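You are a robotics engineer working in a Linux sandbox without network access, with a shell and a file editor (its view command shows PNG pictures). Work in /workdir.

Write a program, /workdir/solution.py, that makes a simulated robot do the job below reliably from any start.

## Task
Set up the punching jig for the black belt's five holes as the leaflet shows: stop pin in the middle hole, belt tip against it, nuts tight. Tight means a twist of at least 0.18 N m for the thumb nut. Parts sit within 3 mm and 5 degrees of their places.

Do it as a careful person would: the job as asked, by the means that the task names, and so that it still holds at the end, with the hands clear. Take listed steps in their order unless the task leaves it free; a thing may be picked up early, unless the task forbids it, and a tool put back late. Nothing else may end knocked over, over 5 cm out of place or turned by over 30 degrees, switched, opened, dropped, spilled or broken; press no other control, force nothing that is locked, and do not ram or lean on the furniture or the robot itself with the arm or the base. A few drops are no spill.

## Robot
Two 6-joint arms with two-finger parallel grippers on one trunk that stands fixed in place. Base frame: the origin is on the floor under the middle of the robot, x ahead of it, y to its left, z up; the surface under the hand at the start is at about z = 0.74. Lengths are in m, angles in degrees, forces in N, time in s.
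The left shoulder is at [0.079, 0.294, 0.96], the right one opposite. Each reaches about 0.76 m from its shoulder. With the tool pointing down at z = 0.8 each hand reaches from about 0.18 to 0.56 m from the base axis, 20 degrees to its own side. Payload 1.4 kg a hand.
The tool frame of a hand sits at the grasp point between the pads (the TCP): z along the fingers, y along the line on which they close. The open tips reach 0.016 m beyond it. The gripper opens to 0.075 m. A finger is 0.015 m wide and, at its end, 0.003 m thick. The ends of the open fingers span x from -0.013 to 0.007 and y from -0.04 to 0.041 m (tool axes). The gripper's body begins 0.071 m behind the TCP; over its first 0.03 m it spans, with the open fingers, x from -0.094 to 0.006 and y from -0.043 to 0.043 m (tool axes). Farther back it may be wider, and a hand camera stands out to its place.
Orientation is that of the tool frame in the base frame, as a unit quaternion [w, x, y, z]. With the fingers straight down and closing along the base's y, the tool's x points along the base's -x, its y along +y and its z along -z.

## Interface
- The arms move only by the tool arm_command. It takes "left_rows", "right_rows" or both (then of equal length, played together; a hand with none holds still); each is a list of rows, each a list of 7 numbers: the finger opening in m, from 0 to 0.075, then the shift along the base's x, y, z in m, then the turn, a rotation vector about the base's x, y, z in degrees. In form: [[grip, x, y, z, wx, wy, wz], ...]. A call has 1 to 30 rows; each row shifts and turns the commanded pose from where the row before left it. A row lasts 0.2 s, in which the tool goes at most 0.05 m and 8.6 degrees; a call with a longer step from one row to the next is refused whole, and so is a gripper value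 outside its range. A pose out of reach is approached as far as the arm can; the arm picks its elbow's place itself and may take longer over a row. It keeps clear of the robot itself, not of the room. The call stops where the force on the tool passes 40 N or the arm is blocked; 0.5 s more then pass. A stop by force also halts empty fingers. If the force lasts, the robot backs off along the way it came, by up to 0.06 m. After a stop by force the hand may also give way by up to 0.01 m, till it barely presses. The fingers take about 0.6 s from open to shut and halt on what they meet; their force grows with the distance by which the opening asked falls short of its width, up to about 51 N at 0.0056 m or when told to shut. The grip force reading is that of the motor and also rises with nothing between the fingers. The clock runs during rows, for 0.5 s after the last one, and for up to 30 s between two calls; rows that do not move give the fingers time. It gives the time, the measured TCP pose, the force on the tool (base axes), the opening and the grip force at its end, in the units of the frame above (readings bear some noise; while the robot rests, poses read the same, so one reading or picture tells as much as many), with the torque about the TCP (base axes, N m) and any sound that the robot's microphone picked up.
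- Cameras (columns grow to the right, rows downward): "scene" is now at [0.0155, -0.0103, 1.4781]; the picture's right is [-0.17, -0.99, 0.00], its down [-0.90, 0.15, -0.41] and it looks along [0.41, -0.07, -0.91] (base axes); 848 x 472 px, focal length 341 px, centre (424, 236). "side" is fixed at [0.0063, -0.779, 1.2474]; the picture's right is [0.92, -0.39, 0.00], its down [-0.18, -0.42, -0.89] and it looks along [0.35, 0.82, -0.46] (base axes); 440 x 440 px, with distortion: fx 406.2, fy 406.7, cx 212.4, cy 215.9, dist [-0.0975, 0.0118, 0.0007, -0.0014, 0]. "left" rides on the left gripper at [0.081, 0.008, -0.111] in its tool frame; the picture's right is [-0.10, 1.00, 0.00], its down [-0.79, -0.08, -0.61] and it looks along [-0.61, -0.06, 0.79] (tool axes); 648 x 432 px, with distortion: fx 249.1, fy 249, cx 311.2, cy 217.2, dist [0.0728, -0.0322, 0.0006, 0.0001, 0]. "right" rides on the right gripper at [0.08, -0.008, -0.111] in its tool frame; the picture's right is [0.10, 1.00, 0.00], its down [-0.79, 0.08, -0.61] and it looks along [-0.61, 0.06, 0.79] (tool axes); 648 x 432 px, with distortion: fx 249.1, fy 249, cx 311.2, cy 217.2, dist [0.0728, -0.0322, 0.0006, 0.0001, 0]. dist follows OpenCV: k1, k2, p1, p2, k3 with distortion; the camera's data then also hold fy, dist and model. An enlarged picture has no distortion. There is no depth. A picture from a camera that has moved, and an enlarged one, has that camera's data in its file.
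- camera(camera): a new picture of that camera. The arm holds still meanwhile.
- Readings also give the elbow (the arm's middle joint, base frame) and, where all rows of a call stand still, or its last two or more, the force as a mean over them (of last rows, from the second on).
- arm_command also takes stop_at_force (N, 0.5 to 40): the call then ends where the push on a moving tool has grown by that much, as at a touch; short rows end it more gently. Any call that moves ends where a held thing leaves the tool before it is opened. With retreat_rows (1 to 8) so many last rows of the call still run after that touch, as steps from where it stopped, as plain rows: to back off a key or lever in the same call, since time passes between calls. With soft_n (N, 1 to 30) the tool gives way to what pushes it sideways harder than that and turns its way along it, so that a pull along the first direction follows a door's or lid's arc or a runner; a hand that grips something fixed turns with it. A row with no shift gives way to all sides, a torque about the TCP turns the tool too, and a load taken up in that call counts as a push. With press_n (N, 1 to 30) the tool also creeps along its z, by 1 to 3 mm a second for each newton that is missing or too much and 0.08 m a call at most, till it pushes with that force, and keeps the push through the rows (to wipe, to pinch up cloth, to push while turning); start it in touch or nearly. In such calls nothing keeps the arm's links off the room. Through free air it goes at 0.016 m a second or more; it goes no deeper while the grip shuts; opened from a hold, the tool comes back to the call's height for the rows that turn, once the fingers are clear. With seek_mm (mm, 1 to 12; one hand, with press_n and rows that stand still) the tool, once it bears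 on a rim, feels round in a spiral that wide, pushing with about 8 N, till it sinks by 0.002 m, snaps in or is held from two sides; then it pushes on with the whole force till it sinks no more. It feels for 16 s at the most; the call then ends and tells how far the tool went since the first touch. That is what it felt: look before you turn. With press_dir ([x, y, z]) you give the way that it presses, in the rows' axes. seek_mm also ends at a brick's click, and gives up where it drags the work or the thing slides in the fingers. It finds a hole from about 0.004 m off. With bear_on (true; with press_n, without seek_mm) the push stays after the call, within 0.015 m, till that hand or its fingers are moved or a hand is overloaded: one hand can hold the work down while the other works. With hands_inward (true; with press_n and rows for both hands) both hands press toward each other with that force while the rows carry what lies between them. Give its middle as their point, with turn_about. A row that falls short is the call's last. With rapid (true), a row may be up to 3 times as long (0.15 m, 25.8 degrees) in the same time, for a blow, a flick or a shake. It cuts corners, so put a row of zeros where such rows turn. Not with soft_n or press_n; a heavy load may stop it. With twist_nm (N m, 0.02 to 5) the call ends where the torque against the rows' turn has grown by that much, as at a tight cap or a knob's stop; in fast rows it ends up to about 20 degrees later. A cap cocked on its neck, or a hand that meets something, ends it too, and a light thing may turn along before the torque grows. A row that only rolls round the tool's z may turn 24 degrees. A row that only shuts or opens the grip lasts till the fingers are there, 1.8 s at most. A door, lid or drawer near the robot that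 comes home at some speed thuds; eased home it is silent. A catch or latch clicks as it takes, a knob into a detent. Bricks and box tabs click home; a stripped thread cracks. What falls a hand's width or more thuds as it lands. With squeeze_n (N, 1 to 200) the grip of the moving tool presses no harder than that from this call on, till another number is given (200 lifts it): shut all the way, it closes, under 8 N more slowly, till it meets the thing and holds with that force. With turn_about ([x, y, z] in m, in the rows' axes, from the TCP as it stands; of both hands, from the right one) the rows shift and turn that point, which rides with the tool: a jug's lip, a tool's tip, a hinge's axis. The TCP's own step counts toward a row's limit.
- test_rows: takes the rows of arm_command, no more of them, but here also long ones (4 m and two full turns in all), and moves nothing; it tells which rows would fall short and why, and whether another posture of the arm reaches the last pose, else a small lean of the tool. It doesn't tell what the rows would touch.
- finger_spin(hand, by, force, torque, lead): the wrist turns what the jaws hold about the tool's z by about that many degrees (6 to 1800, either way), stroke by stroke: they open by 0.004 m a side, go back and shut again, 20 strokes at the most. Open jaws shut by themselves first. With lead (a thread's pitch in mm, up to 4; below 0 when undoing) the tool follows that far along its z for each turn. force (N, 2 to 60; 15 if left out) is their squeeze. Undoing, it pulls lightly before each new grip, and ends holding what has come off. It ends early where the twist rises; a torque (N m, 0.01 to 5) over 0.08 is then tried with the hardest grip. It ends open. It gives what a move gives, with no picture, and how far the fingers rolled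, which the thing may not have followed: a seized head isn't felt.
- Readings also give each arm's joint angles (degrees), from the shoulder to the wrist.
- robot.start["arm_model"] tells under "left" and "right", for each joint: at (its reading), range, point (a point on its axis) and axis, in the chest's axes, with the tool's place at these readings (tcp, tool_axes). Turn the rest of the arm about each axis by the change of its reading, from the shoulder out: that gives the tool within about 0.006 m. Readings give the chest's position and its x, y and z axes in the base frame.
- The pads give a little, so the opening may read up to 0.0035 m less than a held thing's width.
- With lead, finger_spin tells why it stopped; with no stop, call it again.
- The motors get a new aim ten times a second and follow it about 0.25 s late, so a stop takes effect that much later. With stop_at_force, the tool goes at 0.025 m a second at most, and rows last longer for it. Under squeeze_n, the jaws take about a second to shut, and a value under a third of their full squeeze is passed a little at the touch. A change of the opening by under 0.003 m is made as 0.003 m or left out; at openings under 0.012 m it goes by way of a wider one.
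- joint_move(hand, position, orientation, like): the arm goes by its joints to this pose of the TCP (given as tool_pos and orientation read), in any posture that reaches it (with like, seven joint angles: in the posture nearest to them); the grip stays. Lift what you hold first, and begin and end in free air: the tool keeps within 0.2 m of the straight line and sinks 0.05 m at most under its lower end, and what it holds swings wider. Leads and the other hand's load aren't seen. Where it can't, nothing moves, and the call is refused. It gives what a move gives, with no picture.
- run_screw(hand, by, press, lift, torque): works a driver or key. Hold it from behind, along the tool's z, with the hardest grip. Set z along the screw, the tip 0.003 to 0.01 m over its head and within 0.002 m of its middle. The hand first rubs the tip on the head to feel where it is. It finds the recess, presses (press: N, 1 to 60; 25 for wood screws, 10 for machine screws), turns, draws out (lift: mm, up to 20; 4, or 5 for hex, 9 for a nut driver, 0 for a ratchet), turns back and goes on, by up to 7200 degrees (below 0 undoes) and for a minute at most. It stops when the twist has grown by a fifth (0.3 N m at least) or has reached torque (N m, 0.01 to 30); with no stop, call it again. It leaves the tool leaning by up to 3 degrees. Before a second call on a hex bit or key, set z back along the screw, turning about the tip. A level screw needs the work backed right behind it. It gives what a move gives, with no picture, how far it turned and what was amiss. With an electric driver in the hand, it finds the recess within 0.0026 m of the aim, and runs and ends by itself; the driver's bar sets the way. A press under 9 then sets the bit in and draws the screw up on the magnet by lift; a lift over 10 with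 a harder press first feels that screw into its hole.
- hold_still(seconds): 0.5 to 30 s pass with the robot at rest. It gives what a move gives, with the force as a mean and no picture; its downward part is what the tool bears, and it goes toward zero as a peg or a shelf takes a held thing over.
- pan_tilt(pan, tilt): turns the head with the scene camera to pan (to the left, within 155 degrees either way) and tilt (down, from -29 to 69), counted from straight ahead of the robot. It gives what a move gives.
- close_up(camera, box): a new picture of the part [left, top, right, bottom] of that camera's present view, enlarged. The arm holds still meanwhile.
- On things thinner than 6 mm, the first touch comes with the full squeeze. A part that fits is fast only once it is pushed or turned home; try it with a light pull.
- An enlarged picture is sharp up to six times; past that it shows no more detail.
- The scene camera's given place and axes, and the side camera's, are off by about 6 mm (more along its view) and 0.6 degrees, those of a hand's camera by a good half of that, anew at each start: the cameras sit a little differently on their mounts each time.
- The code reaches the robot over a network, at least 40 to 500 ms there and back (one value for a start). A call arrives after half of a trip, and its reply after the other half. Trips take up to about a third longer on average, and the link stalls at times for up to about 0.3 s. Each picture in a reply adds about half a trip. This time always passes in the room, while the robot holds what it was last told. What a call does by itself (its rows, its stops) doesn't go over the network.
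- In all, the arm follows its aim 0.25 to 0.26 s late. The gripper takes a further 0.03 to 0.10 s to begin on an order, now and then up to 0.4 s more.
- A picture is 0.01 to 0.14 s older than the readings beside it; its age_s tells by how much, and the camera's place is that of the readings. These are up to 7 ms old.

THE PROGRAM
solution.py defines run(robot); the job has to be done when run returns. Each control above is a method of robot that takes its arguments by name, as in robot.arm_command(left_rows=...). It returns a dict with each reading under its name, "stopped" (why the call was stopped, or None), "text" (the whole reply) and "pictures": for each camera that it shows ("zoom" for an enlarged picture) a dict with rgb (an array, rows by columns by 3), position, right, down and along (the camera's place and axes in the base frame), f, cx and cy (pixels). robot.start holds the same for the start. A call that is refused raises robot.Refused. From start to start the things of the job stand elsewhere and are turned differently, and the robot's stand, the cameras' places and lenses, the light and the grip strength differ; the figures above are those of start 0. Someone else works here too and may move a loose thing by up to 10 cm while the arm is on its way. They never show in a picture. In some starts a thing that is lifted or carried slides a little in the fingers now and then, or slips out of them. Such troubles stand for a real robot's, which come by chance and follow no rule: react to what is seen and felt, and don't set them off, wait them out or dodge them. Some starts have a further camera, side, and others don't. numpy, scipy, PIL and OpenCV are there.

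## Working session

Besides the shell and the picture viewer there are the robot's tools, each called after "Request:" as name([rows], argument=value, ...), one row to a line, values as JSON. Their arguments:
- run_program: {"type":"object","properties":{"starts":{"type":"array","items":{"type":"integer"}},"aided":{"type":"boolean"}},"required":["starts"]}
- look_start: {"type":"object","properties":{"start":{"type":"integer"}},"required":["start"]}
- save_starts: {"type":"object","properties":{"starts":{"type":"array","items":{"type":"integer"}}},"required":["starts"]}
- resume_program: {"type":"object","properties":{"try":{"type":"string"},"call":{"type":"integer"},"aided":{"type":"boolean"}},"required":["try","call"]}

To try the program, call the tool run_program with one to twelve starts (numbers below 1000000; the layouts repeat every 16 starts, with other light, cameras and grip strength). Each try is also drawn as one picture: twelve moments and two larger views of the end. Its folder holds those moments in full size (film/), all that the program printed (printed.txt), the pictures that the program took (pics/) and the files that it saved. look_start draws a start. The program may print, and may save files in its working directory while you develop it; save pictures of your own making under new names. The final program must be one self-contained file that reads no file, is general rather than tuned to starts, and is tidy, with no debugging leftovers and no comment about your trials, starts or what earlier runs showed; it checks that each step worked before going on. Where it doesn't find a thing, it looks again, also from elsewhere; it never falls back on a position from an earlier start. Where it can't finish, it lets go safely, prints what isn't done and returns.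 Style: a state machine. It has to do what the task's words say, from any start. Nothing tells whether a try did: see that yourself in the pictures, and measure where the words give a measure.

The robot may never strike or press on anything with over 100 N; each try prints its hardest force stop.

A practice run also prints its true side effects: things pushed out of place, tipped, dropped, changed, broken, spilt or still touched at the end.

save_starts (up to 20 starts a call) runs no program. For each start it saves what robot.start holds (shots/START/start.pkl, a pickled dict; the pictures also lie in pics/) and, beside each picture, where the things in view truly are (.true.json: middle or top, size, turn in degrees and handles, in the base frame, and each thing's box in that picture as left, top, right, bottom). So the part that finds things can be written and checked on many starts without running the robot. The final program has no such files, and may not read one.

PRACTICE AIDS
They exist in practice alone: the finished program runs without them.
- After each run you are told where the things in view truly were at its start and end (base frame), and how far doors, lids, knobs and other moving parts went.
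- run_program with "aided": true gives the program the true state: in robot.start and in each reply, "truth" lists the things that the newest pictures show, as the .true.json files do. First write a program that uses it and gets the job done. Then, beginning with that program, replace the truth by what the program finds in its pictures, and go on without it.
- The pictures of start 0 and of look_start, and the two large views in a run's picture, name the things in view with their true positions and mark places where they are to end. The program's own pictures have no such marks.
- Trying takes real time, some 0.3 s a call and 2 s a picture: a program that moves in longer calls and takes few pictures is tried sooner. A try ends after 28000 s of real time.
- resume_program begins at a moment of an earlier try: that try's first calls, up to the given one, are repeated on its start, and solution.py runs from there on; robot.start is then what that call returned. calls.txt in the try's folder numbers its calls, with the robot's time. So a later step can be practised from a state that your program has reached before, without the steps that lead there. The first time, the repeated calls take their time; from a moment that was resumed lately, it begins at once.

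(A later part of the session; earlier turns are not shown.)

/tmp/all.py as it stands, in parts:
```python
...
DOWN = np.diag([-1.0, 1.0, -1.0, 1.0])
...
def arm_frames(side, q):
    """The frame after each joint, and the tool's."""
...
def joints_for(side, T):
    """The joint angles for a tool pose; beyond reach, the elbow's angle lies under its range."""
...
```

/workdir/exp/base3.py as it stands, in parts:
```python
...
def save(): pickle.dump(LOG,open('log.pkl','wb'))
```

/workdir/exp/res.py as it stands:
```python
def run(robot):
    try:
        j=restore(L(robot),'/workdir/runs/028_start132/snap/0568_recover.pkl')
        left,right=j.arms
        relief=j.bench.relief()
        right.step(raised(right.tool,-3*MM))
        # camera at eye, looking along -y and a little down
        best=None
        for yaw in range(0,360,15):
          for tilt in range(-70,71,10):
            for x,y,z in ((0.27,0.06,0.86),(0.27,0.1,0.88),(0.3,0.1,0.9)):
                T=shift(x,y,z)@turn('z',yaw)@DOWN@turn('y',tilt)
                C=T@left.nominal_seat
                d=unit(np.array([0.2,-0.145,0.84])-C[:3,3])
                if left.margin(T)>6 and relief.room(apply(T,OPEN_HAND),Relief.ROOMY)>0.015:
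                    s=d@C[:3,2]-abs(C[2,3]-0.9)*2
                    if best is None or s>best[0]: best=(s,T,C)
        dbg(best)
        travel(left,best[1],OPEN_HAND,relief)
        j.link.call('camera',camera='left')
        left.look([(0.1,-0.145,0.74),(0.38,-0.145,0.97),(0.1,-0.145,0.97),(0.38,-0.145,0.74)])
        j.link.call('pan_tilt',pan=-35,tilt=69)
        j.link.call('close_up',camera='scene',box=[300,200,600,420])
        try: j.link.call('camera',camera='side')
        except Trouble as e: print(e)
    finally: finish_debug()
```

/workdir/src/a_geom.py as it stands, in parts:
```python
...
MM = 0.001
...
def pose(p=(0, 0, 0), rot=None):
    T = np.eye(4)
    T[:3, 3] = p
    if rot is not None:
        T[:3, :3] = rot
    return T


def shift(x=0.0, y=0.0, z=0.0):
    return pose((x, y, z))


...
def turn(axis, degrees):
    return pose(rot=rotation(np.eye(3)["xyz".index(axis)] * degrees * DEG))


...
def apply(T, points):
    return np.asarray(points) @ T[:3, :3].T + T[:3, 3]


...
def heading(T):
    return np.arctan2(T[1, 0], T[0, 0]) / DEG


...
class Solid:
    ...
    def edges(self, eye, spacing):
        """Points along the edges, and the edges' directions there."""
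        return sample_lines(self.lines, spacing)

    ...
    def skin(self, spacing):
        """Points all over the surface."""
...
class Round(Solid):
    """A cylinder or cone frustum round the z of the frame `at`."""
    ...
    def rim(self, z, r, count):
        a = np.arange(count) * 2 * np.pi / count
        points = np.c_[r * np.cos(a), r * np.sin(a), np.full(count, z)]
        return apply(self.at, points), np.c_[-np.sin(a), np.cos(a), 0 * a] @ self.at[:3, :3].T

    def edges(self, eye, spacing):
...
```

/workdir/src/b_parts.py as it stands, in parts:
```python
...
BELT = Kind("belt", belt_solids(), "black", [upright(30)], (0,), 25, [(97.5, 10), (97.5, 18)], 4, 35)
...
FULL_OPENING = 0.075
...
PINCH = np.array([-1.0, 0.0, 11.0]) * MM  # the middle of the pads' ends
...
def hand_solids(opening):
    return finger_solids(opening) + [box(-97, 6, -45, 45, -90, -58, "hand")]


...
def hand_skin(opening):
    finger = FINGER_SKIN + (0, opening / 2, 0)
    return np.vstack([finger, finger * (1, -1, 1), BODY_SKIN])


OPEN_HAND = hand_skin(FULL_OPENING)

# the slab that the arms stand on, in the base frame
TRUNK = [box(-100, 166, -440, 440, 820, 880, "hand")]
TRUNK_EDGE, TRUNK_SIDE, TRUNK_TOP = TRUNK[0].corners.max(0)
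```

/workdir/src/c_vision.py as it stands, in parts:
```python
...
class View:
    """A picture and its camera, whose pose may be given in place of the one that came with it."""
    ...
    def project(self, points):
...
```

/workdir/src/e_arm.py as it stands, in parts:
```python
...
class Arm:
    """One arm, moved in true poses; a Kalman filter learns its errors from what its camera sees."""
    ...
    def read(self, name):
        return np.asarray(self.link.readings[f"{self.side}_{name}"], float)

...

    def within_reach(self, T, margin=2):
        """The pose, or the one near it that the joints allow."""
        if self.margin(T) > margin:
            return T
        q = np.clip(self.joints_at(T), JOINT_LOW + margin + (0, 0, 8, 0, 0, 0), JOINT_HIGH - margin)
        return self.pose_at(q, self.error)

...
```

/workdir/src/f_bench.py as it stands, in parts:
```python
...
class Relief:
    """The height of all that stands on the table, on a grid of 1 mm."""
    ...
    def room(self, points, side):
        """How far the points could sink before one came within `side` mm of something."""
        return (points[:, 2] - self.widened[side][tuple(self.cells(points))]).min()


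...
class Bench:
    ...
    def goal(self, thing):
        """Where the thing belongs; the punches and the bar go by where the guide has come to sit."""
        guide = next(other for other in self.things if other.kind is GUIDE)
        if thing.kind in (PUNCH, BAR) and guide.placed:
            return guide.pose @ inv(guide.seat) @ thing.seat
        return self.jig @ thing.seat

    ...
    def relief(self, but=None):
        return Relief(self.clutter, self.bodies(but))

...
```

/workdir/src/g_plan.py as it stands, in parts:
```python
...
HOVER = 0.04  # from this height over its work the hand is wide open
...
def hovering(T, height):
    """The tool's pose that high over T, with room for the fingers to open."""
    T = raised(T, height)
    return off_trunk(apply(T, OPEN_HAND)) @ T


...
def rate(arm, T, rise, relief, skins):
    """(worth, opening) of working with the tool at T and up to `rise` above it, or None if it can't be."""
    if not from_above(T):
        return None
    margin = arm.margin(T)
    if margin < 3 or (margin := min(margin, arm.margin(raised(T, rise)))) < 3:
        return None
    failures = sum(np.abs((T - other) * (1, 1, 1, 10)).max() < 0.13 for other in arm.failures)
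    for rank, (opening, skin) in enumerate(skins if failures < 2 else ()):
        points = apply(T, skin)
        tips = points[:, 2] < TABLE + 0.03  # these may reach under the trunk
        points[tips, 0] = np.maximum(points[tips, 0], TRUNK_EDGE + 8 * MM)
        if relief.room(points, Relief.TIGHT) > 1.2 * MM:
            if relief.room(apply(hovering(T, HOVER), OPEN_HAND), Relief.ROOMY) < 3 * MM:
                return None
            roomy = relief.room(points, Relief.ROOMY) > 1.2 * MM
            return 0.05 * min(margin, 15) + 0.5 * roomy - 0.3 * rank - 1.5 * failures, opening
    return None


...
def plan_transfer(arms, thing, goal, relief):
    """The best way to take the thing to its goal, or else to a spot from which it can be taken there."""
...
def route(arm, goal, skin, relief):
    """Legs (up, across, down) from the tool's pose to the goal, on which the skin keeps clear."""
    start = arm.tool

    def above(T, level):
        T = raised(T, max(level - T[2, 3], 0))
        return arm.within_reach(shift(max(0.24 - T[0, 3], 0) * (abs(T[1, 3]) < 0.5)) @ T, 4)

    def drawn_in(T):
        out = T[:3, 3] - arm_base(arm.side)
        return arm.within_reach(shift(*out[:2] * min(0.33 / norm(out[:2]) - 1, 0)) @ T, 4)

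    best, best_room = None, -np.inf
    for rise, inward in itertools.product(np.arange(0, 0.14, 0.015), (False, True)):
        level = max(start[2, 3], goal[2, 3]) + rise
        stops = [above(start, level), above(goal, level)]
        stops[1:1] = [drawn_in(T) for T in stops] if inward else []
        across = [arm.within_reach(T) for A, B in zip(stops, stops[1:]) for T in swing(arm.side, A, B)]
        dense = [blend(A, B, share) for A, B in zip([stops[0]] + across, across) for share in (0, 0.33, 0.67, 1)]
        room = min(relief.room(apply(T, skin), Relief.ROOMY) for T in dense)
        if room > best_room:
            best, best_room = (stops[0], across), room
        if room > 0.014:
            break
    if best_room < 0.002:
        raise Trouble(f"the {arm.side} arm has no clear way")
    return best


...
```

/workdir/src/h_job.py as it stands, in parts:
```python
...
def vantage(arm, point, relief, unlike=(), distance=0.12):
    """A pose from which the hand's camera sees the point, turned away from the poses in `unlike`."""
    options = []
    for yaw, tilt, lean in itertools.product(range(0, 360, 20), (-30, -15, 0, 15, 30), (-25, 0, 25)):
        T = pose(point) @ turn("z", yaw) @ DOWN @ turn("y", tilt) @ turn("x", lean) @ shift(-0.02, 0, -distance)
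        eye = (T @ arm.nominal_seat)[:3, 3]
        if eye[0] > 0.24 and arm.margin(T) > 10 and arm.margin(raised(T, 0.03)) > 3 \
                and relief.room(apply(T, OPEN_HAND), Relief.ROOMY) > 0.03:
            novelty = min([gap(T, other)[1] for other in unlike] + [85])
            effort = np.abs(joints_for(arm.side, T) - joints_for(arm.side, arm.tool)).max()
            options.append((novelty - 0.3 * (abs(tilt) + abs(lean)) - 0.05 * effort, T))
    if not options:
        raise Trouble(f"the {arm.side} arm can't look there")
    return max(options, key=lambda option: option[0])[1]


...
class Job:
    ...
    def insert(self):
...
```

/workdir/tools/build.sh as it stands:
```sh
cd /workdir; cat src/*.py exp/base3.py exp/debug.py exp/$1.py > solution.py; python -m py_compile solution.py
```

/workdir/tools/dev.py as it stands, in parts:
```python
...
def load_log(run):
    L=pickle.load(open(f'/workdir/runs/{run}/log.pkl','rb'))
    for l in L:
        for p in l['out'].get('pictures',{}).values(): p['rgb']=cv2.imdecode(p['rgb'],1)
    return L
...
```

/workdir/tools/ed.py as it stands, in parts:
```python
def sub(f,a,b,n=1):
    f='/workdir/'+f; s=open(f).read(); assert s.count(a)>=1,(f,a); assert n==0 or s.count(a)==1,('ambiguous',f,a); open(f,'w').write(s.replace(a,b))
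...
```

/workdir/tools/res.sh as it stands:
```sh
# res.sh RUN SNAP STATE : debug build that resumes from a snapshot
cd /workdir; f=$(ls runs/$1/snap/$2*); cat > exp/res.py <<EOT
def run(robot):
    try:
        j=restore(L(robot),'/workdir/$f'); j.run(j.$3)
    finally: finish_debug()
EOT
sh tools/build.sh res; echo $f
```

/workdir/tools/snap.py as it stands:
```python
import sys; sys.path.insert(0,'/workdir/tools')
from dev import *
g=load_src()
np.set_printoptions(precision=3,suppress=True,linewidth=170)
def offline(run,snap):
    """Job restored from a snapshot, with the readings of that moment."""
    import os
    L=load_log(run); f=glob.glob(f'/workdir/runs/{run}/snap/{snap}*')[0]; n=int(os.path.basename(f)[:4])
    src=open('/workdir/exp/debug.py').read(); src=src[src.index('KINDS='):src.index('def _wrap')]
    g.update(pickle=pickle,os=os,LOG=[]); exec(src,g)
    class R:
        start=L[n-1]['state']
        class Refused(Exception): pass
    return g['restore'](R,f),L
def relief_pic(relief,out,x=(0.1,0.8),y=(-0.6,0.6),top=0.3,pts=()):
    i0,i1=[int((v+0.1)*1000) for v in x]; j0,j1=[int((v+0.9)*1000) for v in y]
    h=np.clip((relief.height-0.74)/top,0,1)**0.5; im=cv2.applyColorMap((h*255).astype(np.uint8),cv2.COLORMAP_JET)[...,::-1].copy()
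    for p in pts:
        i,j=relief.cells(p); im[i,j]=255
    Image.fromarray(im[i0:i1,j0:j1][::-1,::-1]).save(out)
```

View /tmp/m.png

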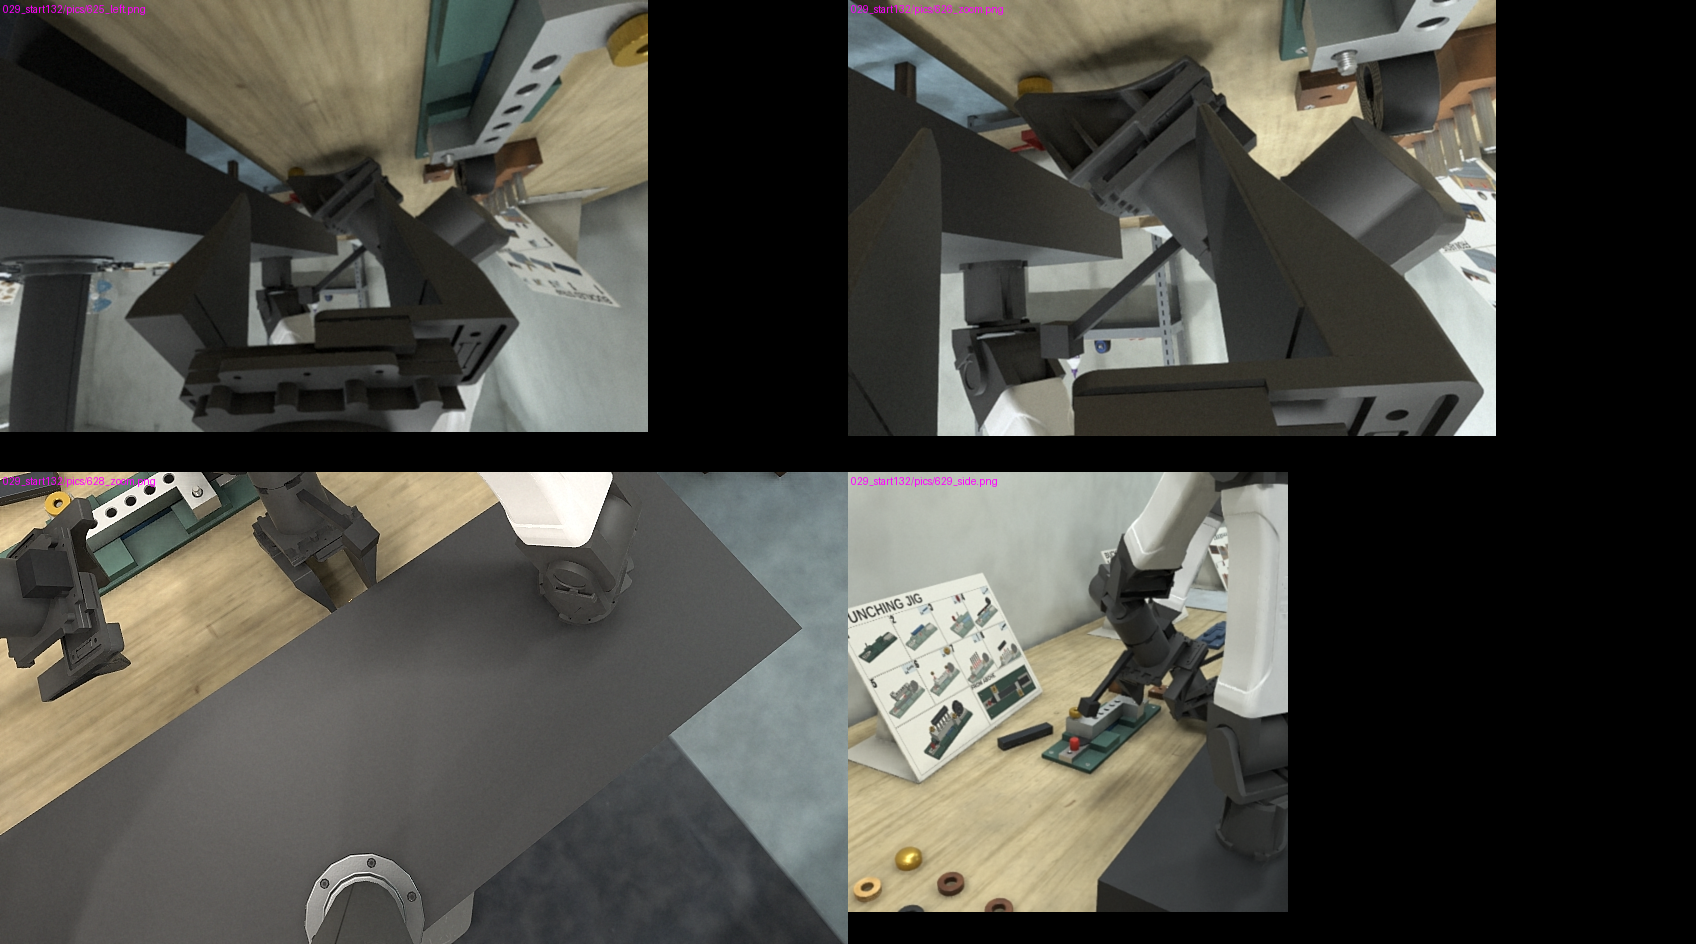

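```bash
cd /workdir && sed -n 1,60p tools/dev.py && sed -n 1,232p src/a_geom.py
```

```text
import sys,json,glob,pickle,os
from PIL import Image
def load_src(*names):
    g={}
    for f in sorted(glob.glob('/workdir/src/*.py')):
        if not names or os.path.basename(f)[0] in names: exec(compile(open(f).read(),f,'exec'),g)
    return g
import numpy as np, cv2
def pic(f):
    f=f if f.endswith('.png') else glob.glob(f+'*.png')[0]
    p=json.load(open(f[:-4]+'.json')); p['rgb']=np.array(Image.open(f).convert('RGB')); return p
def overlay(g,view,items,others=(),sc=1,text=''):
    im=cv2.resize(view.rgb,None,fx=sc,fy=sc,interpolation=cv2.INTER_CUBIC)
    for solids,T in items:
        e=g['visible_edges'](view,solids,T,others)
        if len(e.points)==0: continue
        uv,n=g['edge_normals'](e,T); off,m=g['edge_offsets'](e,T,3)
        for p,o,k in zip(uv,off,m):
            c=(0,255,0) if k>0.2 and abs(o)<1.5 else (255,255,0) if k>0.2 else (255,0,0)
            q=((p+0.5)*sc).astype(int); im[max(q[1]-1,0):q[1]+1,max(q[0]-1,0):q[0]+1]=c
    cv2.putText(im,text,(4,14),0,0.45,(255,0,255),1)
    return im
def sheet(ims,out,cols=3,sc=1):
    ims=[cv2.resize(i,None,fx=sc,fy=sc,interpolation=cv2.INTER_AREA) for i in ims]
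    w=max(i.shape[1] for i in ims);h=max(i.shape[0] for i in ims);rows=(len(ims)+cols-1)//cols
    M=np.zeros((rows*h,cols*w,3),np.uint8)
    for k,i in enumerate(ims): M[k//cols*h:k//cols*h+i.shape[0],k%cols*w:k%cols*w+i.shape[1]]=i
    Image.fromarray(M).save(out)
def load_log(run):
    L=pickle.load(open(f'/workdir/runs/{run}/log.pkl','rb'))
    for l in L:
        for p in l['out'].get('pictures',{}).values(): p['rgb']=cv2.imdecode(p['rgb'],1)
    return L
def bundle(g,make,D,items,free,iters=4):
    """items: list of [views,T,cov,others]; refines dims D (mm) jointly with the poses."""
    G=type('G',(),g)
    for it in range(iters):
        S=make(D); Sk=[make({**D,k:D[k]+0.05}) for k in free]
        H=np.eye(len(free))*0.3; b=np.zeros(len(free)); rr=[]
        for item in items:
            views,T,cov,others=item[:4]
            r=g['fit'](views,S,T,cov,others); item[1]=T=r.pose
            A=[];B=[];O=[];W=[]
            for v in views:
                eye=g['apply'](np.linalg.inv(T),v.eye)
                e=g['visible_edges'](v,S,T,others)
                if len(e.points)<8: continue
                off,m=g['edge_offsets'](e,T,4 if it<2 else 3); Jp=g['edge_jacobian'](e,T); uv,n=g['edge_normals'](e,T)
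                # which solid/edge does each point belong to: nearest dense sample
                from scipy.spatial import cKDTree
                def dense(SS,ref):
                    out=[]
                    for s,s0 in zip(SS,ref):
                        if hasattr(s,'rims'):
                            rims=s.rims[1:] if s.flat else s.rims
                            P=[s.rim(z,rad,90)[0] for z,rad in rims]
                            if not s.flat: P+=[P[0]+(P[1]-P[0])*t for t in np.linspace(0.03,0.97,16)]
                            out+=P
                        else:
                            out+=[a+(c-a)*np.linspace(0.002,0.998,120)[:,None] for a,c in s.lines]
import copy
import functools
import itertools
import re
from collections import namedtuple

import cv2
import numpy as np
from scipy.spatial import ConvexHull
from scipy.spatial.transform import Rotation

MM = 0.001
DEG = np.pi / 180
TABLE = 0.74
UP = np.array([0.0, 0.0, 1.0])

norm = np.linalg.norm
inv = np.linalg.inv


# ---------------------------------------------------------------- poses

def pose(p=(0, 0, 0), rot=None):
    T = np.eye(4)
    T[:3, 3] = p
    if rot is not None:
        T[:3, :3] = rot
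    return T


def shift(x=0.0, y=0.0, z=0.0):
    return pose((x, y, z))


def raised(T, height):
    return shift(z=height) @ T


def rotation(vector):
    return cv2.Rodrigues(np.asarray(vector, float))[0]


def rotation_vector(rot):
    return Rotation.from_matrix(rot).as_rotvec()


def turn(axis, degrees):
    return pose(rot=rotation(np.eye(3)["xyz".index(axis)] * degrees * DEG))


def nudge(step):
    """The pose of a small step given as (shift, rotation vector)."""
    return pose(step[:3], rotation(step[3:]))


def step_of(T):
    return np.r_[T[:3, 3], rotation_vector(T[:3, :3])]


def carry_step(T):
    """The matrix that takes a step in the frame T to the frame in which T is given."""
    A = np.zeros((6, 6))
    A[:3, :3] = A[3:, 3:] = T[:3, :3]
    A[:3, 3:] = np.cross(T[:3, 3], T[:3, :3], axisb=0, axisc=0)
    return A


def apply(T, points):
    return np.asarray(points) @ T[:3, :3].T + T[:3, 3]


def unit(v):
    return v / np.maximum(norm(v, axis=-1, keepdims=True), 1e-12)


def heading(T):
    return np.arctan2(T[1, 0], T[0, 0]) / DEG


def gap(A, B):
    """Distance in m and angle in degrees between two poses."""
    return norm(A[:3, 3] - B[:3, 3]), norm(rotation_vector(A[:3, :3].T @ B[:3, :3])) / DEG


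def blend(A, B, share):
    rot = rotation(share * rotation_vector(B[:3, :3] @ A[:3, :3].T)) @ A[:3, :3]
    return pose(A[:3, 3] + share * (B[:3, 3] - A[:3, 3]), rot)


def frame_along(z, p=(0, 0, 0)):
    """The frame at p whose z is the given direction, turned no more than that needs."""
    z = unit(np.asarray(z, float))
    axis = np.cross(UP, z)
    axis = unit(axis) if norm(axis) > 1e-9 else np.array([1.0, 0, 0])
    return pose(p, rotation(axis * np.arccos(np.clip(z[2], -1, 1))))


def spread(mm, degrees):
    """A pose covariance from its standard deviations."""
    return np.diag(np.r_[np.ones(3) * mm * MM, np.ones(3) * degrees * DEG] ** 2)


# ---------------------------------------------------------------- shapes (sizes in mm)

class Solid:
    """A convex piece of one material, with the straight edges that a camera may see."""

    at = np.eye(4)
    flat = False  # a mere mark on another piece's face
    sunk = 0.0  # how far behind that face it still shows

    def __init__(self, corners, material, lines=()):
        self.corners = np.asarray(corners, float) * MM
        self.material = material
        self.lines = [(np.array(a) * MM, np.array(b) * MM) for a, b in lines]
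        planes = ConvexHull(self.corners).equations
        self.planes = planes[np.unique(planes.round(6) + 0.0, axis=0, return_index=True)[1]]
        self.middle = (self.corners.min(0) + self.corners.max(0)) / 2
        self.radius = norm(self.corners - self.middle, axis=1).max()

    def edges(self, eye, spacing):
        """Points along the edges, and the edges' directions there."""
        return sample_lines(self.lines, spacing)

    def moved(self, T):
        other = copy.copy(self)
        other.corners, other.middle = apply(T, self.corners), apply(T, self.middle)
        other.lines = [apply(T, line) for line in self.lines]
        other.planes, other.at = self.planes @ inv(T), T @ self.at
        return other

    def touches(self, points, margin):
        return np.any(np.all(points @ self.planes[:, :3].T + self.planes[:, 3] < margin, axis=1))

    def skin(self, spacing):
        """Points all over the surface."""
        found = []
        for a, b, c in self.corners[ConvexHull(self.corners).simplices]:
            u, v = (np.linspace(0, 1, int(max(lengths) / spacing) + 2)
                    for lengths in ((norm(b - a), norm(c - a)), (norm(c - b),)))
            found.append((a + u[:, None, None] * (b - a + v[:, None] * (c - b))).reshape(-1, 3))
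        found = np.vstack(found)
        return np.vstack([self.corners, found[np.unique((found / spacing).round(), axis=0, return_index=True)[1]]])


class Round(Solid):
    """A cylinder or cone frustum round the z of the frame `at`."""

    def __init__(self, x, y, z0, z1, d0, d1, material, at=np.eye(4)):
        self.at = at @ shift(x * MM, y * MM)
        self.rims = [(z0 * MM, d0 * MM / 2), (z1 * MM, d1 * MM / 2)]
        corners = np.vstack([self.rim(z, r, 16)[0] for z, r in self.rims])
        super().__init__(corners / MM, material)

    def rim(self, z, r, count):
        a = np.arange(count) * 2 * np.pi / count
        points = np.c_[r * np.cos(a), r * np.sin(a), np.full(count, z)]
        return apply(self.at, points), np.c_[-np.sin(a), np.cos(a), 0 * a] @ self.at[:3, :3].T

    def edges(self, eye, spacing):
        rims = self.rims[1:] if self.flat else self.rims
        found = [self.rim(z, r, max(10, int(2 * np.pi * r / spacing))) for z, r in rims]
        (z0, r0), (z1, r1) = self.rims
        e = apply(inv(self.at), eye)
        reach = (r0 + (r1 - r0) * (e[2] - z0) / (z1 - z0)) / max(np.hypot(e[0], e[1]), 1e-9)
        if not self.flat and abs(reach) < 1:
            angles = np.arctan2(e[1], e[0]) + np.arccos(reach) * np.array([-1, 1])
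            found.append(sample_lines(
                [apply(self.at, [[r * np.cos(a), r * np.sin(a), z] for z, r in self.rims]) for a in angles], spacing))
        return np.vstack([f[0] for f in found]), np.vstack([f[1] for f in found])


def sample_lines(lines, spacing):
    points, directions = [np.zeros((0, 3))], [np.zeros((0, 3))]
    for a, b in lines:
        count = int(norm(b - a) / spacing)
        points.append(a + (b - a) * ((np.arange(count) + 0.5) / max(count, 1))[:, None])
        directions.append(np.tile(unit(b - a), (count, 1)))
    return np.vstack(points), np.vstack(directions)


def prism(outline, z0, z1, material):
    low, high = ([(x, y, z) for x, y in outline] for z in (z0, z1))
    lines = [(ring[i - 1], ring[i]) for ring in (low, high) for i in range(len(ring))] + list(zip(low, high))
    return Solid(low + high, material, lines)


def box(x0, x1, y0, y1, z0, z1, material):
    return prism([(x0, y0), (x1, y0), (x1, y1), (x0, y1)], z0, z1, material)


def mark(x, y, z, diameter, material, at=np.eye(4), depth=0.0):
    """A round spot on a face, or that far under it."""
    spot = Round(x, y, z - depth - 0.1, z - depth + 0.05, diameter, diameter, material, at)
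    spot.flat, spot.sunk = True, 1.8 * depth * MM
    return spot


def bore(x, y, z, mouth, diameter, at=np.eye(4), materials=("bevel", "hole")):
    """The look of a chamfered hole."""
    return [mark(x, y, z, mouth, materials[0], at), mark(x, y, z, diameter, materials[1], at, (mouth - diameter) / 2)]


def lathe(x, y, profile, material, at=np.eye(4)):
    """A turned piece from its (height, diameter) profile."""
    return [Round(x, y, z0, z1, d0, d1, material, at)
            for (z0, d0), (z1, d1) in zip(profile, profile[1:]) if z1 > z0]


def cast(eye, rays, bodies):
    """Distance, material and normal of what each ray meets first; the table lies behind all."""
    depth = np.where(rays[:, 2] < -1e-6, (TABLE - 0.03 - eye[2]) / np.minimum(rays[:, 2], -1e-6), 9.0)
    depth = np.maximum(depth, 0.5)
    material = np.full(len(rays), "wood", object)
    normal = np.tile(UP, (len(rays), 1))
    for solids, T in bodies:
        origin, local = apply(inv(T), eye), rays @ T[:3, :3]
        for solid in solids:
            to = solid.middle - origin
            near = np.flatnonzero((local @ to) ** 2 > to @ to - solid.radius ** 2)
            if not len(near):
                continue
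            slope = local[near] @ solid.planes[:, :3].T
            slope[np.abs(slope) < 1e-9] = 1e-9
            t = -(solid.planes[:, :3] @ origin + solid.planes[:, 3]) / slope
            entries = np.where(slope < 0, t, -np.inf)
            entry = entries.max(1)
            hit = (entry < np.where(slope > 0, t, np.inf).min(1)) & (entry > 0) & (entry - solid.sunk < depth[near])
            index = near[hit]
            depth[index], material[index] = entry[hit] - solid.sunk, solid.material
            normal[index] = solid.planes[entries[hit].argmax(1), :3] @ T[:3, :3].T
    return depth, material, normal
```

```bash
cd /workdir && cat > /tmp/q2.py <<'E'
import sys; sys.path.insert(0,'/workdir/tools')
from snap import *
globals().update(g)
j,L=offline('028_start132','0568_recover'); left,right=j.arms
L2=load_log('029_start132'); 
for l in L2: print(l['n'],l['name'],list(l['out'].get('pictures',{})))
l=[l for l in L2 if l['name']=='close_up'][0]; j.link.readings=l['state']
v=View(l['out']['pictures']['zoom'],left.camera)
T=right.tool; q=joints_for('right',T); F=arm_frames('right',q)
W=pose(F[4][:3,3],F[3][:3,:3])
sc=2; im=cv2.resize(np.clip((v.rgb/255.)**0.6*255,0,255).astype(np.uint8),None,fx=sc,fy=sc,interpolation=cv2.INTER_CUBIC)
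def draw(P,c):
    for u in v.project(P): cv2.circle(im,tuple(((u+.5)*sc).astype(int).tolist()),1,c,-1)
S=Round(0,0,35,90,60,60,'hand',turn('y',90))
for z,r in S.rims: draw(apply(W,S.rim(z,r,80)[0]),(255,0,0))
for s in hand_solids(0.04): draw(apply(T,s.edges(None,0.002)[0]),(0,255,0))
for z,r in BELT.solids[1].rims: draw(apply(j.bench.things[2].pose,BELT.solids[1].rim(z,r,60)[0]),(0,255,255))
Image.fromarray(im[::-1,::-1]).save('/tmp/m.png')
E
python /tmp/q2.py
```

```text
1 arm_command []
2 arm_command []
3 arm_command []
4 camera ['left']
5 close_up ['zoom']
6 pan_tilt []
7 close_up ['zoom']
8 camera ['side']
```

View /tmp/m.png

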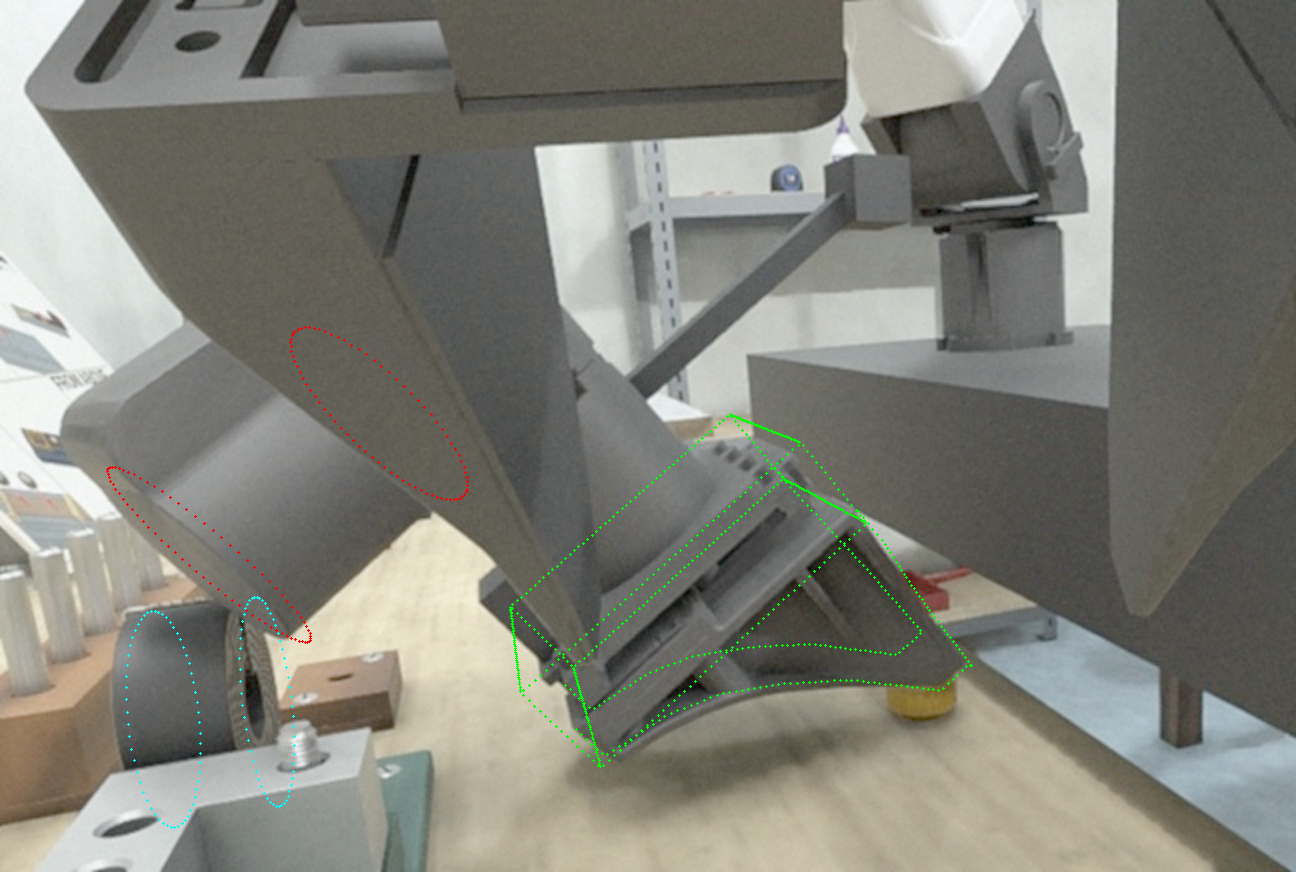

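```bash
cd /workdir && cat tools/ed.py
cat > /tmp/e1.py <<'E'
import sys; sys.path.insert(0,'/workdir/tools')
from ed import *
sub('b_parts','''OPEN_HAND = hand_skin(FULL_OPENING)
''','''OPEN_HAND = hand_skin(FULL_OPENING)
# the motor that stands out from the wrist, in the frame of the wrist's first joint
WRIST_SKIN = Round(74, 0, 30, 95, 68, 68, "hand", turn("y", 90)).skin(8 * MM)
''')
sub('e_arm','''    def within_reach(self''','''    def skin_at(self, T, skin):
        """The points of the hand's skin and of the wrist with the tool at that pose."""
        return np.vstack([apply(T, skin), apply(arm_frames(self.side, joints_for(self.side, T))[3], WRIST_SKIN)])

    def within_reach(self''')
sub('g_plan','points = apply(T, skin)\n        tips','points = arm.skin_at(T, skin)\n        tips')
sub('g_plan','relief.room(apply(hovering(T, HOVER), OPEN_HAND), Relief.ROOMY)','relief.room(arm.skin_at(hovering(T, HOVER), OPEN_HAND), Relief.ROOMY)')
sub('g_plan','relief.room(apply(T, skin), Relief.ROOMY) for T in dense','relief.room(arm.skin_at(T, skin), Relief.ROOMY) for T in dense')
sub('h_job','relief.room(apply(T, OPEN_HAND), Relief.ROOMY) > 0.03','relief.room(arm.skin_at(T, OPEN_HAND), Relief.ROOMY) > 0.03')
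E
python /tmp/e1.py; cat > /tmp/q3.py <<'E'
import sys,re,time; sys.path.insert(0,'/workdir/tools')
from snap import *
globals().update(g)
print(WRIST_SKIN.min(0),WRIST_SKIN.max(0),len(WRIST_SKIN))
for run,snap in (('028_start132','0555_plan'),('028_start148','04[78]?_plan')):
    j,L=offline(run,snap); t=next(t for t in j.bench.things if not t.done); print(t.pose[:3,3]); R=j.bench.relief(t)
    for k in range(8):
        t0=time.time(); p=plan_transfer(j.arms,t,j.bench.goal(t),R)
        if not p: print(None); break
        T=p.source@p.grip
        print('  ',(p.arm.side,'tilt %.0f'%np.degrees(np.arctan2(-p.grip[2,0],-p.grip[2,2])),apply(p.grip,PINCH)[2],p.opening,p.final,joints_for(p.arm.side,T).round()),'yaw %.0f'%heading(T),'wrist room %.3f'%R.room(p.arm.skin_at(T,np.zeros((0,3))),1),'%.1fs'%(time.time()-t0))
        p.arm.failures+=[T]*2
E
python /tmp/q3.py
```

```text
def sub(f,a,b,n=1):
    f='/workdir/'+f; s=open(f).read(); assert s.count(a)>=1,(f,a); assert n==0 or s.count(a)==1,('ambiguous',f,a); open(f,'w').write(s.replace(a,b))
def cut(f,a,b,new=''):
    f='/workdir/'+f; s=open(f).read(); i=s.index(a); j=s.index(b,i) if b else len(s); open(f,'w').write(s[:i]+new+s[j:])Traceback (most recent call last):
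  File "/tmp/e1.py", line 3, in <module>
    sub('b_parts','''OPEN_HAND = hand_skin(FULL_OPENING)
    ~~~^^^^^^^^^^^^^^^^^^^^^^^^^^^^^^^^^^^^^^^^^^^^^^^^^
    ''','''OPEN_HAND = hand_skin(FULL_OPENING)
    ^^^^^^^^^^^^^^^^^^^^^^^^^^^^^^^^^^^^^^^^^^
    # the motor that stands out from the wrist, in the frame of the wrist's first joint
    ^^^^^^^^^^^^^^^^^^^^^^^^^^^^^^^^^^^^^^^^^^^^^^^^^^^^^^^^^^^^^^^^^^^^^^^^^^^^^^^^^^^
    WRIST_SKIN = Round(74, 0, 30, 95, 68, 68, "hand", turn("y", 90)).skin(8 * MM)
    ^^^^^^^^^^^^^^^^^^^^^^^^^^^^^^^^^^^^^^^^^^^^^^^^^^^^^^^^^^^^^^^^^^^^^^^^^^^^^
    ''')
    ^^^^
  File "/workdir/tools/ed.py", line 2, in sub
    f='/workdir/'+f; s=open(f).read(); assert s.count(a)>=1,(f,a); assert n==0 or s.count(a)==1,('ambiguous',f,a); open(f,'w').write(s.replace(a,b))
                       ~~~~^^^
FileNotFoundError: [Errno 2] No such file or directory: '/workdir/b_parts'
Traceback (most recent call last):
  File "/tmp/q3.py", line 4, in <module>
    print(WRIST_SKIN.min(0),WRIST_SKIN.max(0),len(WRIST_SKIN))
          ^^^^^^^^^^
NameError: name 'WRIST_SKIN' is not defined
```

```bash
cd /workdir && cat > tools/ed.py <<'E'
def _p(f): return '/workdir/'+(f if '.' in f else f'src/{f}.py')
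def sub(f,a,b,n=1):
    f=_p(f); s=open(f).read(); assert s.count(a)>=1,(f,a); assert n==0 or s.count(a)==1,('ambiguous',f,a); open(f,'w').write(s.replace(a,b))
def cut(f,a,b,new=''):
    f=_p(f); s=open(f).read(); i=s.index(a); j=s.index(b,i) if b else len(s); open(f,'w').write(s[:i]+new+s[j:])
E
python /tmp/e1.py; ls runs/028_start148/snap | grep plan | tail -22 | head -8; python /tmp/q3.py
```

```text
0672_plan.pkl
0676_plan.pkl
0702_plan.pkl
0706_plan.pkl
0707_plan.pkl
0708_plan.pkl
0709_plan.pkl
0710_plan.pkl
[ 0.03  -0.034 -0.108] [ 0.095  0.034 -0.04 ] 379
[ 0.178 -0.148  0.747]
   ('right', 'tilt -30', np.float64(0.0045000000000000005), 0.04, True, array([ 38.,  42., 118.,  49.,  11., -20.])) yaw -165 wrist room 0.017 5.6s
   ('right', 'tilt -30', np.float64(0.0045000000000000005), 0.04, True, array([ 26.,  36., 129.,  38.,  19., -37.])) yaw 165 wrist room 0.037 5.7s
   ('right', 'tilt -30', np.float64(0.006), 0.04, True, array([ 32.,  39., 123.,  44.,  15., -28.])) yaw 180 wrist room 0.012 5.7s
   ('right', 'tilt -35', np.float64(0.003000000000000001), 0.04, True, array([ 43.,  48., 110.,  57.,   7., -11.])) yaw -150 wrist room 0.015 5.6s
   ('right', 'tilt -35', np.float64(0.003000000000000001), 0.04, True, array([ 19.,  38., 133.,  34.,  26., -44.])) yaw 150 wrist room 0.057 5.8s
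   ('left', 'tilt -30', np.float64(0.0045000000000000005), 0.04, False, array([-60.,  67.,  62.,  59., -29.,  73.])) yaw -165 wrist room 0.090 15.3s
   ('left', 'tilt -35', np.float64(0.003000000000000001), 0.04, False, array([-58.,  59.,  81.,  41., -35.,  88.])) yaw -150 wrist room 0.084 13.2s
NoneTraceback (most recent call last):
  File "/tmp/q3.py", line 6, in <module>
    j,L=offline(run,snap); t=next(t for t in j.bench.things if not t.done); print(t.pose[:3,3]); R=j.bench.relief(t)
                                                                                  ~~~~~~^^^^^^
TypeError: 'NoneType' object is not subscriptable
```

```bash
cd /workdir && cat > /tmp/q4.py <<'E'
import sys,re,time; sys.path.insert(0,'/workdir/tools')
from snap import *
globals().update(g)
for run,snap in (('028_start132','0568_rec'),('028_start148','0492_rec')):
    j,L=offline(run,snap); t=j.thing; R=j.bench.relief(t); arm=j.arms[1]
    for d in (0,0.003,0.006): print(R.room(arm.skin_at(shift(-d)@arm.tool,np.zeros((0,3))),1))
    for tilt in (-20,-25,-30,-35):
      for yaw in (-30,-15,0,15,30):
        T=pose(t.pose[:3,3]+(0,0,0.003))@turn('z',yaw)@DOWN@turn('y',-tilt)@pose(-PINCH)
        print(tilt,yaw,'wrist %.3f'%R.room(arm.skin_at(T,np.zeros((0,3))),1),rate(arm,T,HOVER,R,[(0.04,hand_skin(0.04)),(0.033,hand_skin(0.033))]))
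E
python /tmp/q4.py; grep -n "test_rows" runs/028_start132/calls.txt | tail -12 | head -3; python - <<'E'
import pickle
L=pickle.load(open('/workdir/runs/028_start132/log.pkl','rb'))
for l in L[590:605]:
    if l['name']=='test_rows': print(l['n'],l['out']['text'][:500])
E
```

```text
-0.005343522707652482
-0.004848726731350506
-0.00304326915342934
-20 -30 wrist 0.103 None
-20 -15 wrist 0.096 None
-20 0 wrist 0.083 None
-20 15 wrist 0.055 None
-20 30 wrist 0.094 None
-25 -30 wrist 0.085 None
-25 -15 wrist 0.057 None
-25 0 wrist 0.034 None
-25 15 wrist 0.035 None
-25 30 wrist 0.068 None
-30 -30 wrist 0.069 None
-30 -15 wrist 0.027 (np.float64(0.75), 0.04)
-30 0 wrist 0.010 (np.float64(0.75), 0.04)
-30 15 wrist 0.009 None
-30 30 wrist 0.043 None
-35 -30 wrist 0.053 (np.float64(0.75), 0.04)
-35 -15 wrist 0.002 (np.float64(0.75), 0.04)
-35 0 wrist -0.019 None
-35 15 wrist -0.001 None
-35 30 wrist 0.021 (np.float64(0.75), 0.04)
-0.0048516706974460755
-0.002981482476739461
0.0034250800123662994
-20 -30 wrist 0.103 None
-20 -15 wrist 0.096 None
-20 0 wrist 0.080 None
-20 15 wrist 0.056 None
-20 30 wrist 0.095 None
-25 -30 wrist 0.085 None
-25 -15 wrist 0.062 None
-25 0 wrist 0.034 None
-25 15 wrist 0.035 None
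-25 30 wrist 0.067 None
-30 -30 wrist 0.070 (np.float64(0.75), 0.04)
-30 -15 wrist 0.027 (np.float64(1.25), 0.04)
-30 0 wrist 0.007 (np.float64(0.75), 0.04)
-30 15 wrist 0.016 (np.float64(1.25), 0.04)
-30 30 wrist 0.044 (np.float64(0.75), 0.04)
-35 -30 wrist 0.057 (np.float64(0.75), 0.04)
-35 -15 wrist 0.002 (np.float64(0.75), 0.04)
-35 0 wrist -0.020 None
-35 15 wrist -0.008 None
-35 30 wrist 0.027 (np.float64(0.75), 0.04)
805:805 1236.8 s test_rows
806:806 1236.9 s test_rows
845:845 1289.3 s test_rows
593 right hand would fall short: row 6, 7 (row 6: the arm would meet the robot's body; short by 0.024 m and 2.0 degrees; another posture of the arm reaches the last pose)
594 right hand would fall short: row 6, 7 (row 6: the arm would meet the robot's body; short by 0.034 m and 0.0 degrees; another posture of the arm reaches the last pose)
595 right hand would fall short: row 6, 7 (row 6: the arm would meet the robot's body; short by 0.038 m and 3.0 degrees; no clear posture reaches the last pose from here; it does with the tool turned by [-8.0, 13.0, 0.0] degrees about the base axes)
596 right hand would fall short: row 6, 7 (row 6: the arm would meet the robot's body; short by 0.061 m and 0.0 degrees; no clear posture reaches the last pose from here; it does with the tool turned by [-11.0, 6.0, 9.0] degrees about the base axes)
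597 every row is in reach
598 every row is in reach
```

```bash
cd /workdir && sh tools/res.sh 028_start132 0555_plan plan; grep -n "== plan" runs/028_start148/debug.txt | sed -n 1,14p
```

```text
runs/028_start132/snap/0555_plan.pkl
81:72 == plan None t=129
139:126 == plan pad t=203
197:178 == plan stop pin t=284
269:250 == plan belt t=373
334:314 == plan guide t=461
383:365 == plan thumb nut t=540
485:476 == plan thumb nut t=836
490:480 == plan thumb nut t=850
523:509 == plan thumb nut t=882
528:513 == plan thumb nut t=896
530:514 == plan thumb nut t=896
532:515 == plan thumb nut t=896
534:516 == plan thumb nut t=896
536:517 == plan thumb nut t=896
```

Request:
resume_program(try="028_start132", call=555)

```text
start 132: the program ran to its end; ended at 1658 s after 489 calls; force stops 0; side effects: none; picture: runs/030_start132/film.png
truly, at the start (base frame, m): punching pad middle [0.453, 0.325, 0.745], turned -168.0 degrees; stop pin middle [0.323, -0.096, 0.754], turned -23.0 degrees; pointed belt blank middle [0.254, 0.01, 0.77], turned -96.0 degrees; punch guide middle [0.317, 0.251, 0.754], turned -83.0 degrees; drive punch middle [0.47, -0.233, 0.782], turned -90.0 degrees; drive punch middle [0.47, -0.269, 0.782], turned -90.0 degrees; drive punch middle [0.47, -0.305, 0.782], turned -90.0 degrees; drive punch middle [0.47, -0.341, 0.782], turned -90.0 degrees; drive punch middle [0.47, -0.377, 0.782], turned -90.0 degrees; striking bar middle [0.507, 0.087, 0.749], turned 71.0 degrees; thumb nut middle [0.179, -0.148, 0.747], turned 133.0 degrees; thumb nut middle [0.373, -0.341, 0.747], turned -81.0 degrees; brass buckle prong middle [0.282, -0.554, 0.751], turned to -0.0 degrees (shut 0.0, open 75.0); brass buckle middle [0.287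, -0.598, 0.744], turned -84.0 degrees; belt keeper middle [0.405, -0.57, 0.747], turned -75.0 degrees; leather washer middle [0.285, 0.433, 0.745], turned -90.0 degrees
truly, at the end (base frame, m): punching pad middle [0.395, -0.019, 0.755], turned 90.0 degrees; stop pin middle [0.395, 0.094, 0.765], turned 36.0 degrees; pointed belt blank middle [0.395, -0.04, 0.79], turned -90.0 degrees; punch guide middle [0.395, -0.02, 0.778], turned 90.0 degrees; drive punch middle [0.395, 0.024, 0.799], turned 120.0 degrees; drive punch middle [0.395, 0.002, 0.799], turned 120.0 degrees; drive punch middle [0.395, -0.02, 0.799], turned 105.0 degrees; drive punch middle [0.395, -0.042, 0.799], turned 105.0 degrees; drive punch middle [0.395, -0.064, 0.799], turned 120.0 degrees; striking bar middle [0.395, -0.019, 0.837], turned -90.0 degrees; thumb nut middle [0.364, -0.08, 0.799], turned -100.0 degrees; thumb nut middle [0.426, 0.04, 0.799], turned -49.0 degrees; brass buckle prong middle [0.282, -0.554, 0.751], turned to -0.0 degrees (shut 0.0, open 75.0); leather washer middle [0.285, 0.561, 0.745], turned -90.0 degrees; brass buckle middle [0.287, -0.598, 0.744], turned -84.0 degrees; leather washer middle [0.285, 0.497, 0.745], turned -90.0 degrees
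truly, parts that move: brass buckle prong turns from 0 (shut) to 75 (open) degrees: -0 at the start, -0 to -0 on the way, -0 at the end
```

```bash
cd /workdir && cat runs/030_start132/printed.txt; head -50 runs/030_start132/debug.txt | cut -c1-200
```

```text
555 == plan thumb nut t=850
556    plan right tilt -30 pinch [0.  0.  4.5] open 0.04 final True [ 38.  42. 118.  49.  11. -20.] [ 56.  32. 115.  30. -30.  95.]
556 == plan thumb nut t=850
557    plan right tilt -30 pinch [0.  0.  4.5] open 0.04 final True [ 26.  36. 129.  38.  19. -37.] [ 56.  32. 115.  30. -30.  95.]
557 == plan thumb nut t=850
559    plan right tilt -30 pinch [0. 0. 6.] open 0.04 final True [ 32.  39. 123.  44.  15. -28.] [ 56.  32. 115.  30. -30.  95.]
559 == approach thumb nut t=850
561   settle 1 calls, left [ 0.05  0.15 -1.36  0.39  0.16  0.17]
562   fit 1 H nut q0.70 238 [ 1.47  4.28 -0.84 -0.06 -0.01  0.  ]
566   settle 3 calls, left [0.29 0.26 0.74 0.07 0.1  0.11]
567   fit 2 H nut q0.48 259 [ 1.06  0.3  -0.22 -0.09 -0.    0.  ]
570   settle 3 calls, left [-0.5  -0.14  0.12 -0.18 -0.02 -0.42]
570 == grasp thumb nut t=875
571     step [-0.2  -0.05 -5.  ] short [ 1.02  0.41 -0.88] F [-1.  -0.2  1.4] T [-0.02 -0.03  0.03]
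572     step [ 0.29  0.13 -5.  ] short [-0.18 -0.1   0.09] F [0.4 0.1 1.1] T [ 0.01  0.   -0.01]
573     step [ 0.1   0.04 -4.  ] short [-0.34  0.54 -0.63] F [-0.1  1.5 -0.5] T [-0.04 -0.03 -0.02]
574     step [-0.08  0.24 -1.5 ] short [0.39 0.52 0.62] F [-1.2  0.3 -0.1] T [0.02 0.04 0.01]
574   lower -> -0.5 off [-0.28 -0.88 -0.49]
577   fit 3 H nut q0.44 199 [-0.09 -0.14  3.12  0.01 -0.14 -0.  ]
577    grip 0.0241 57.6 None Tz 0.01
577 == carry thumb nut t=883
579   settle 0 calls, left [ 1.39  0.31  1.72 -0.08 -0.18  0.1 ]
579 == align thumb nut t=891
581   fit 4 H jig q0.78 1122 [ 0.1   2.7   1.46  0.1  -0.16  0.07]
581   fit 5 H nut q0.57 336 [ 0.09  0.09  1.35 -0.07 -0.12 -0.  ]
582   settle 1 calls, left [ 0.26 -0.14 -1.21  0.02 -0.19  0.02]
584   fit 6 H jig q0.78 1139 [-0.36  0.17  0.06  0.02 -0.03  0.02]
584   fit 7 H nut q0.56 333 [-0.02 -0.    0.06 -0.    0.02  0.  ]
584 == insert thumb nut t=893
585     step [-0.01 -0.01 -4.25] short [0.   0.55 0.17] F [0.7 0.7 0. ] T [-0.03  0.   -0.03]
586     step [-0.01  0.21 -1.5 ] short [ 0.    0.29 -1.41] F [0.3 0.5 0.5] T [-0.03  0.05  0.02]
587     step [-0.    0.24 -1.5 ] short [-0.39 -0.23  0.16] F [0.  0.1 0.2] T [0.04 0.02 0.01]
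588     step [ 0.   0.  -1.5] short [ 0.32  0.16 -0.52] F [-1.7 -1.5  3.5] T [0.24 0.12 0.03]
589     step [ 0.   0.  -1.5] short [-0.59  0.75 -1.32] F [-1.8 -1.1  3.9] T [0.16 0.09 0.  ]
590     step [ 0.   0.  -1.5] short [-0.17  0.36 -1.23] F [-2.7 -0.4  5.4] T [0.23 0.11 0.05]
591     step [0.   0.   3.15] short [-0.18 -0.23  2.45] F [-1.6  0.3 -0.3] T [ 0.11 -0.07 -0.01]
591   lower -> -0.4 off [ 1.02 -1.18  0.35]
591 == start_thread thumb nut t=902
593     step [0.  0.  1.5] short [ 0.3  -0.4   1.19] F [-0.7 -1.4  0.3] T [ 0.05 -0.07  0.04]
594     step [0.  0.  1.5] short [-0.2  -0.43  1.31] F [-0.3 -1.3 -2.4] T [-0.08 -0.09  0.04]
595     step [0.  0.  1.5] short [ 0.1  -0.11  1.09] F [ 0.9  1.  -4.6] T [-0.19 -0.15 -0.01]
596     step [0.  0.  1.5] short [ 0.49 -0.42  1.1 ] F [-0.1 -0.2 -3.4] T [-0.21 -0.1   0.01]
597     step [0.  0.  1.5] short [ 0.18 -0.54  1.4 ] F [-1.7 -2.1 -6. ] T [-0.12 -0.23  0.04]
598     step [0.  0.  1.5] short [-0.1  -0.1   1.48] F [ 1.9  1.3 -6.6] T [-0.19 -0.16  0.03]
599     step [ 0.    0.   -6.07] short [-0.31  0.68 -4.88] F [-0.1 -0.8  1.2] T [ 0.04  0.01 -0.04]
599 == release thumb nut t=912
602 == check thumb nut t=916
603   fit 8 H jig q0.81 277 [-0.67  0.3   0.68 -0.07  0.06  0.23]
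604   fit 9 H nut q0.51 271 [ 0.08 -0.14  0.85  0.03  0.09 -0.  ]
604    sits [0.13 0.03 7.5  0.   0.   0.  ]
```

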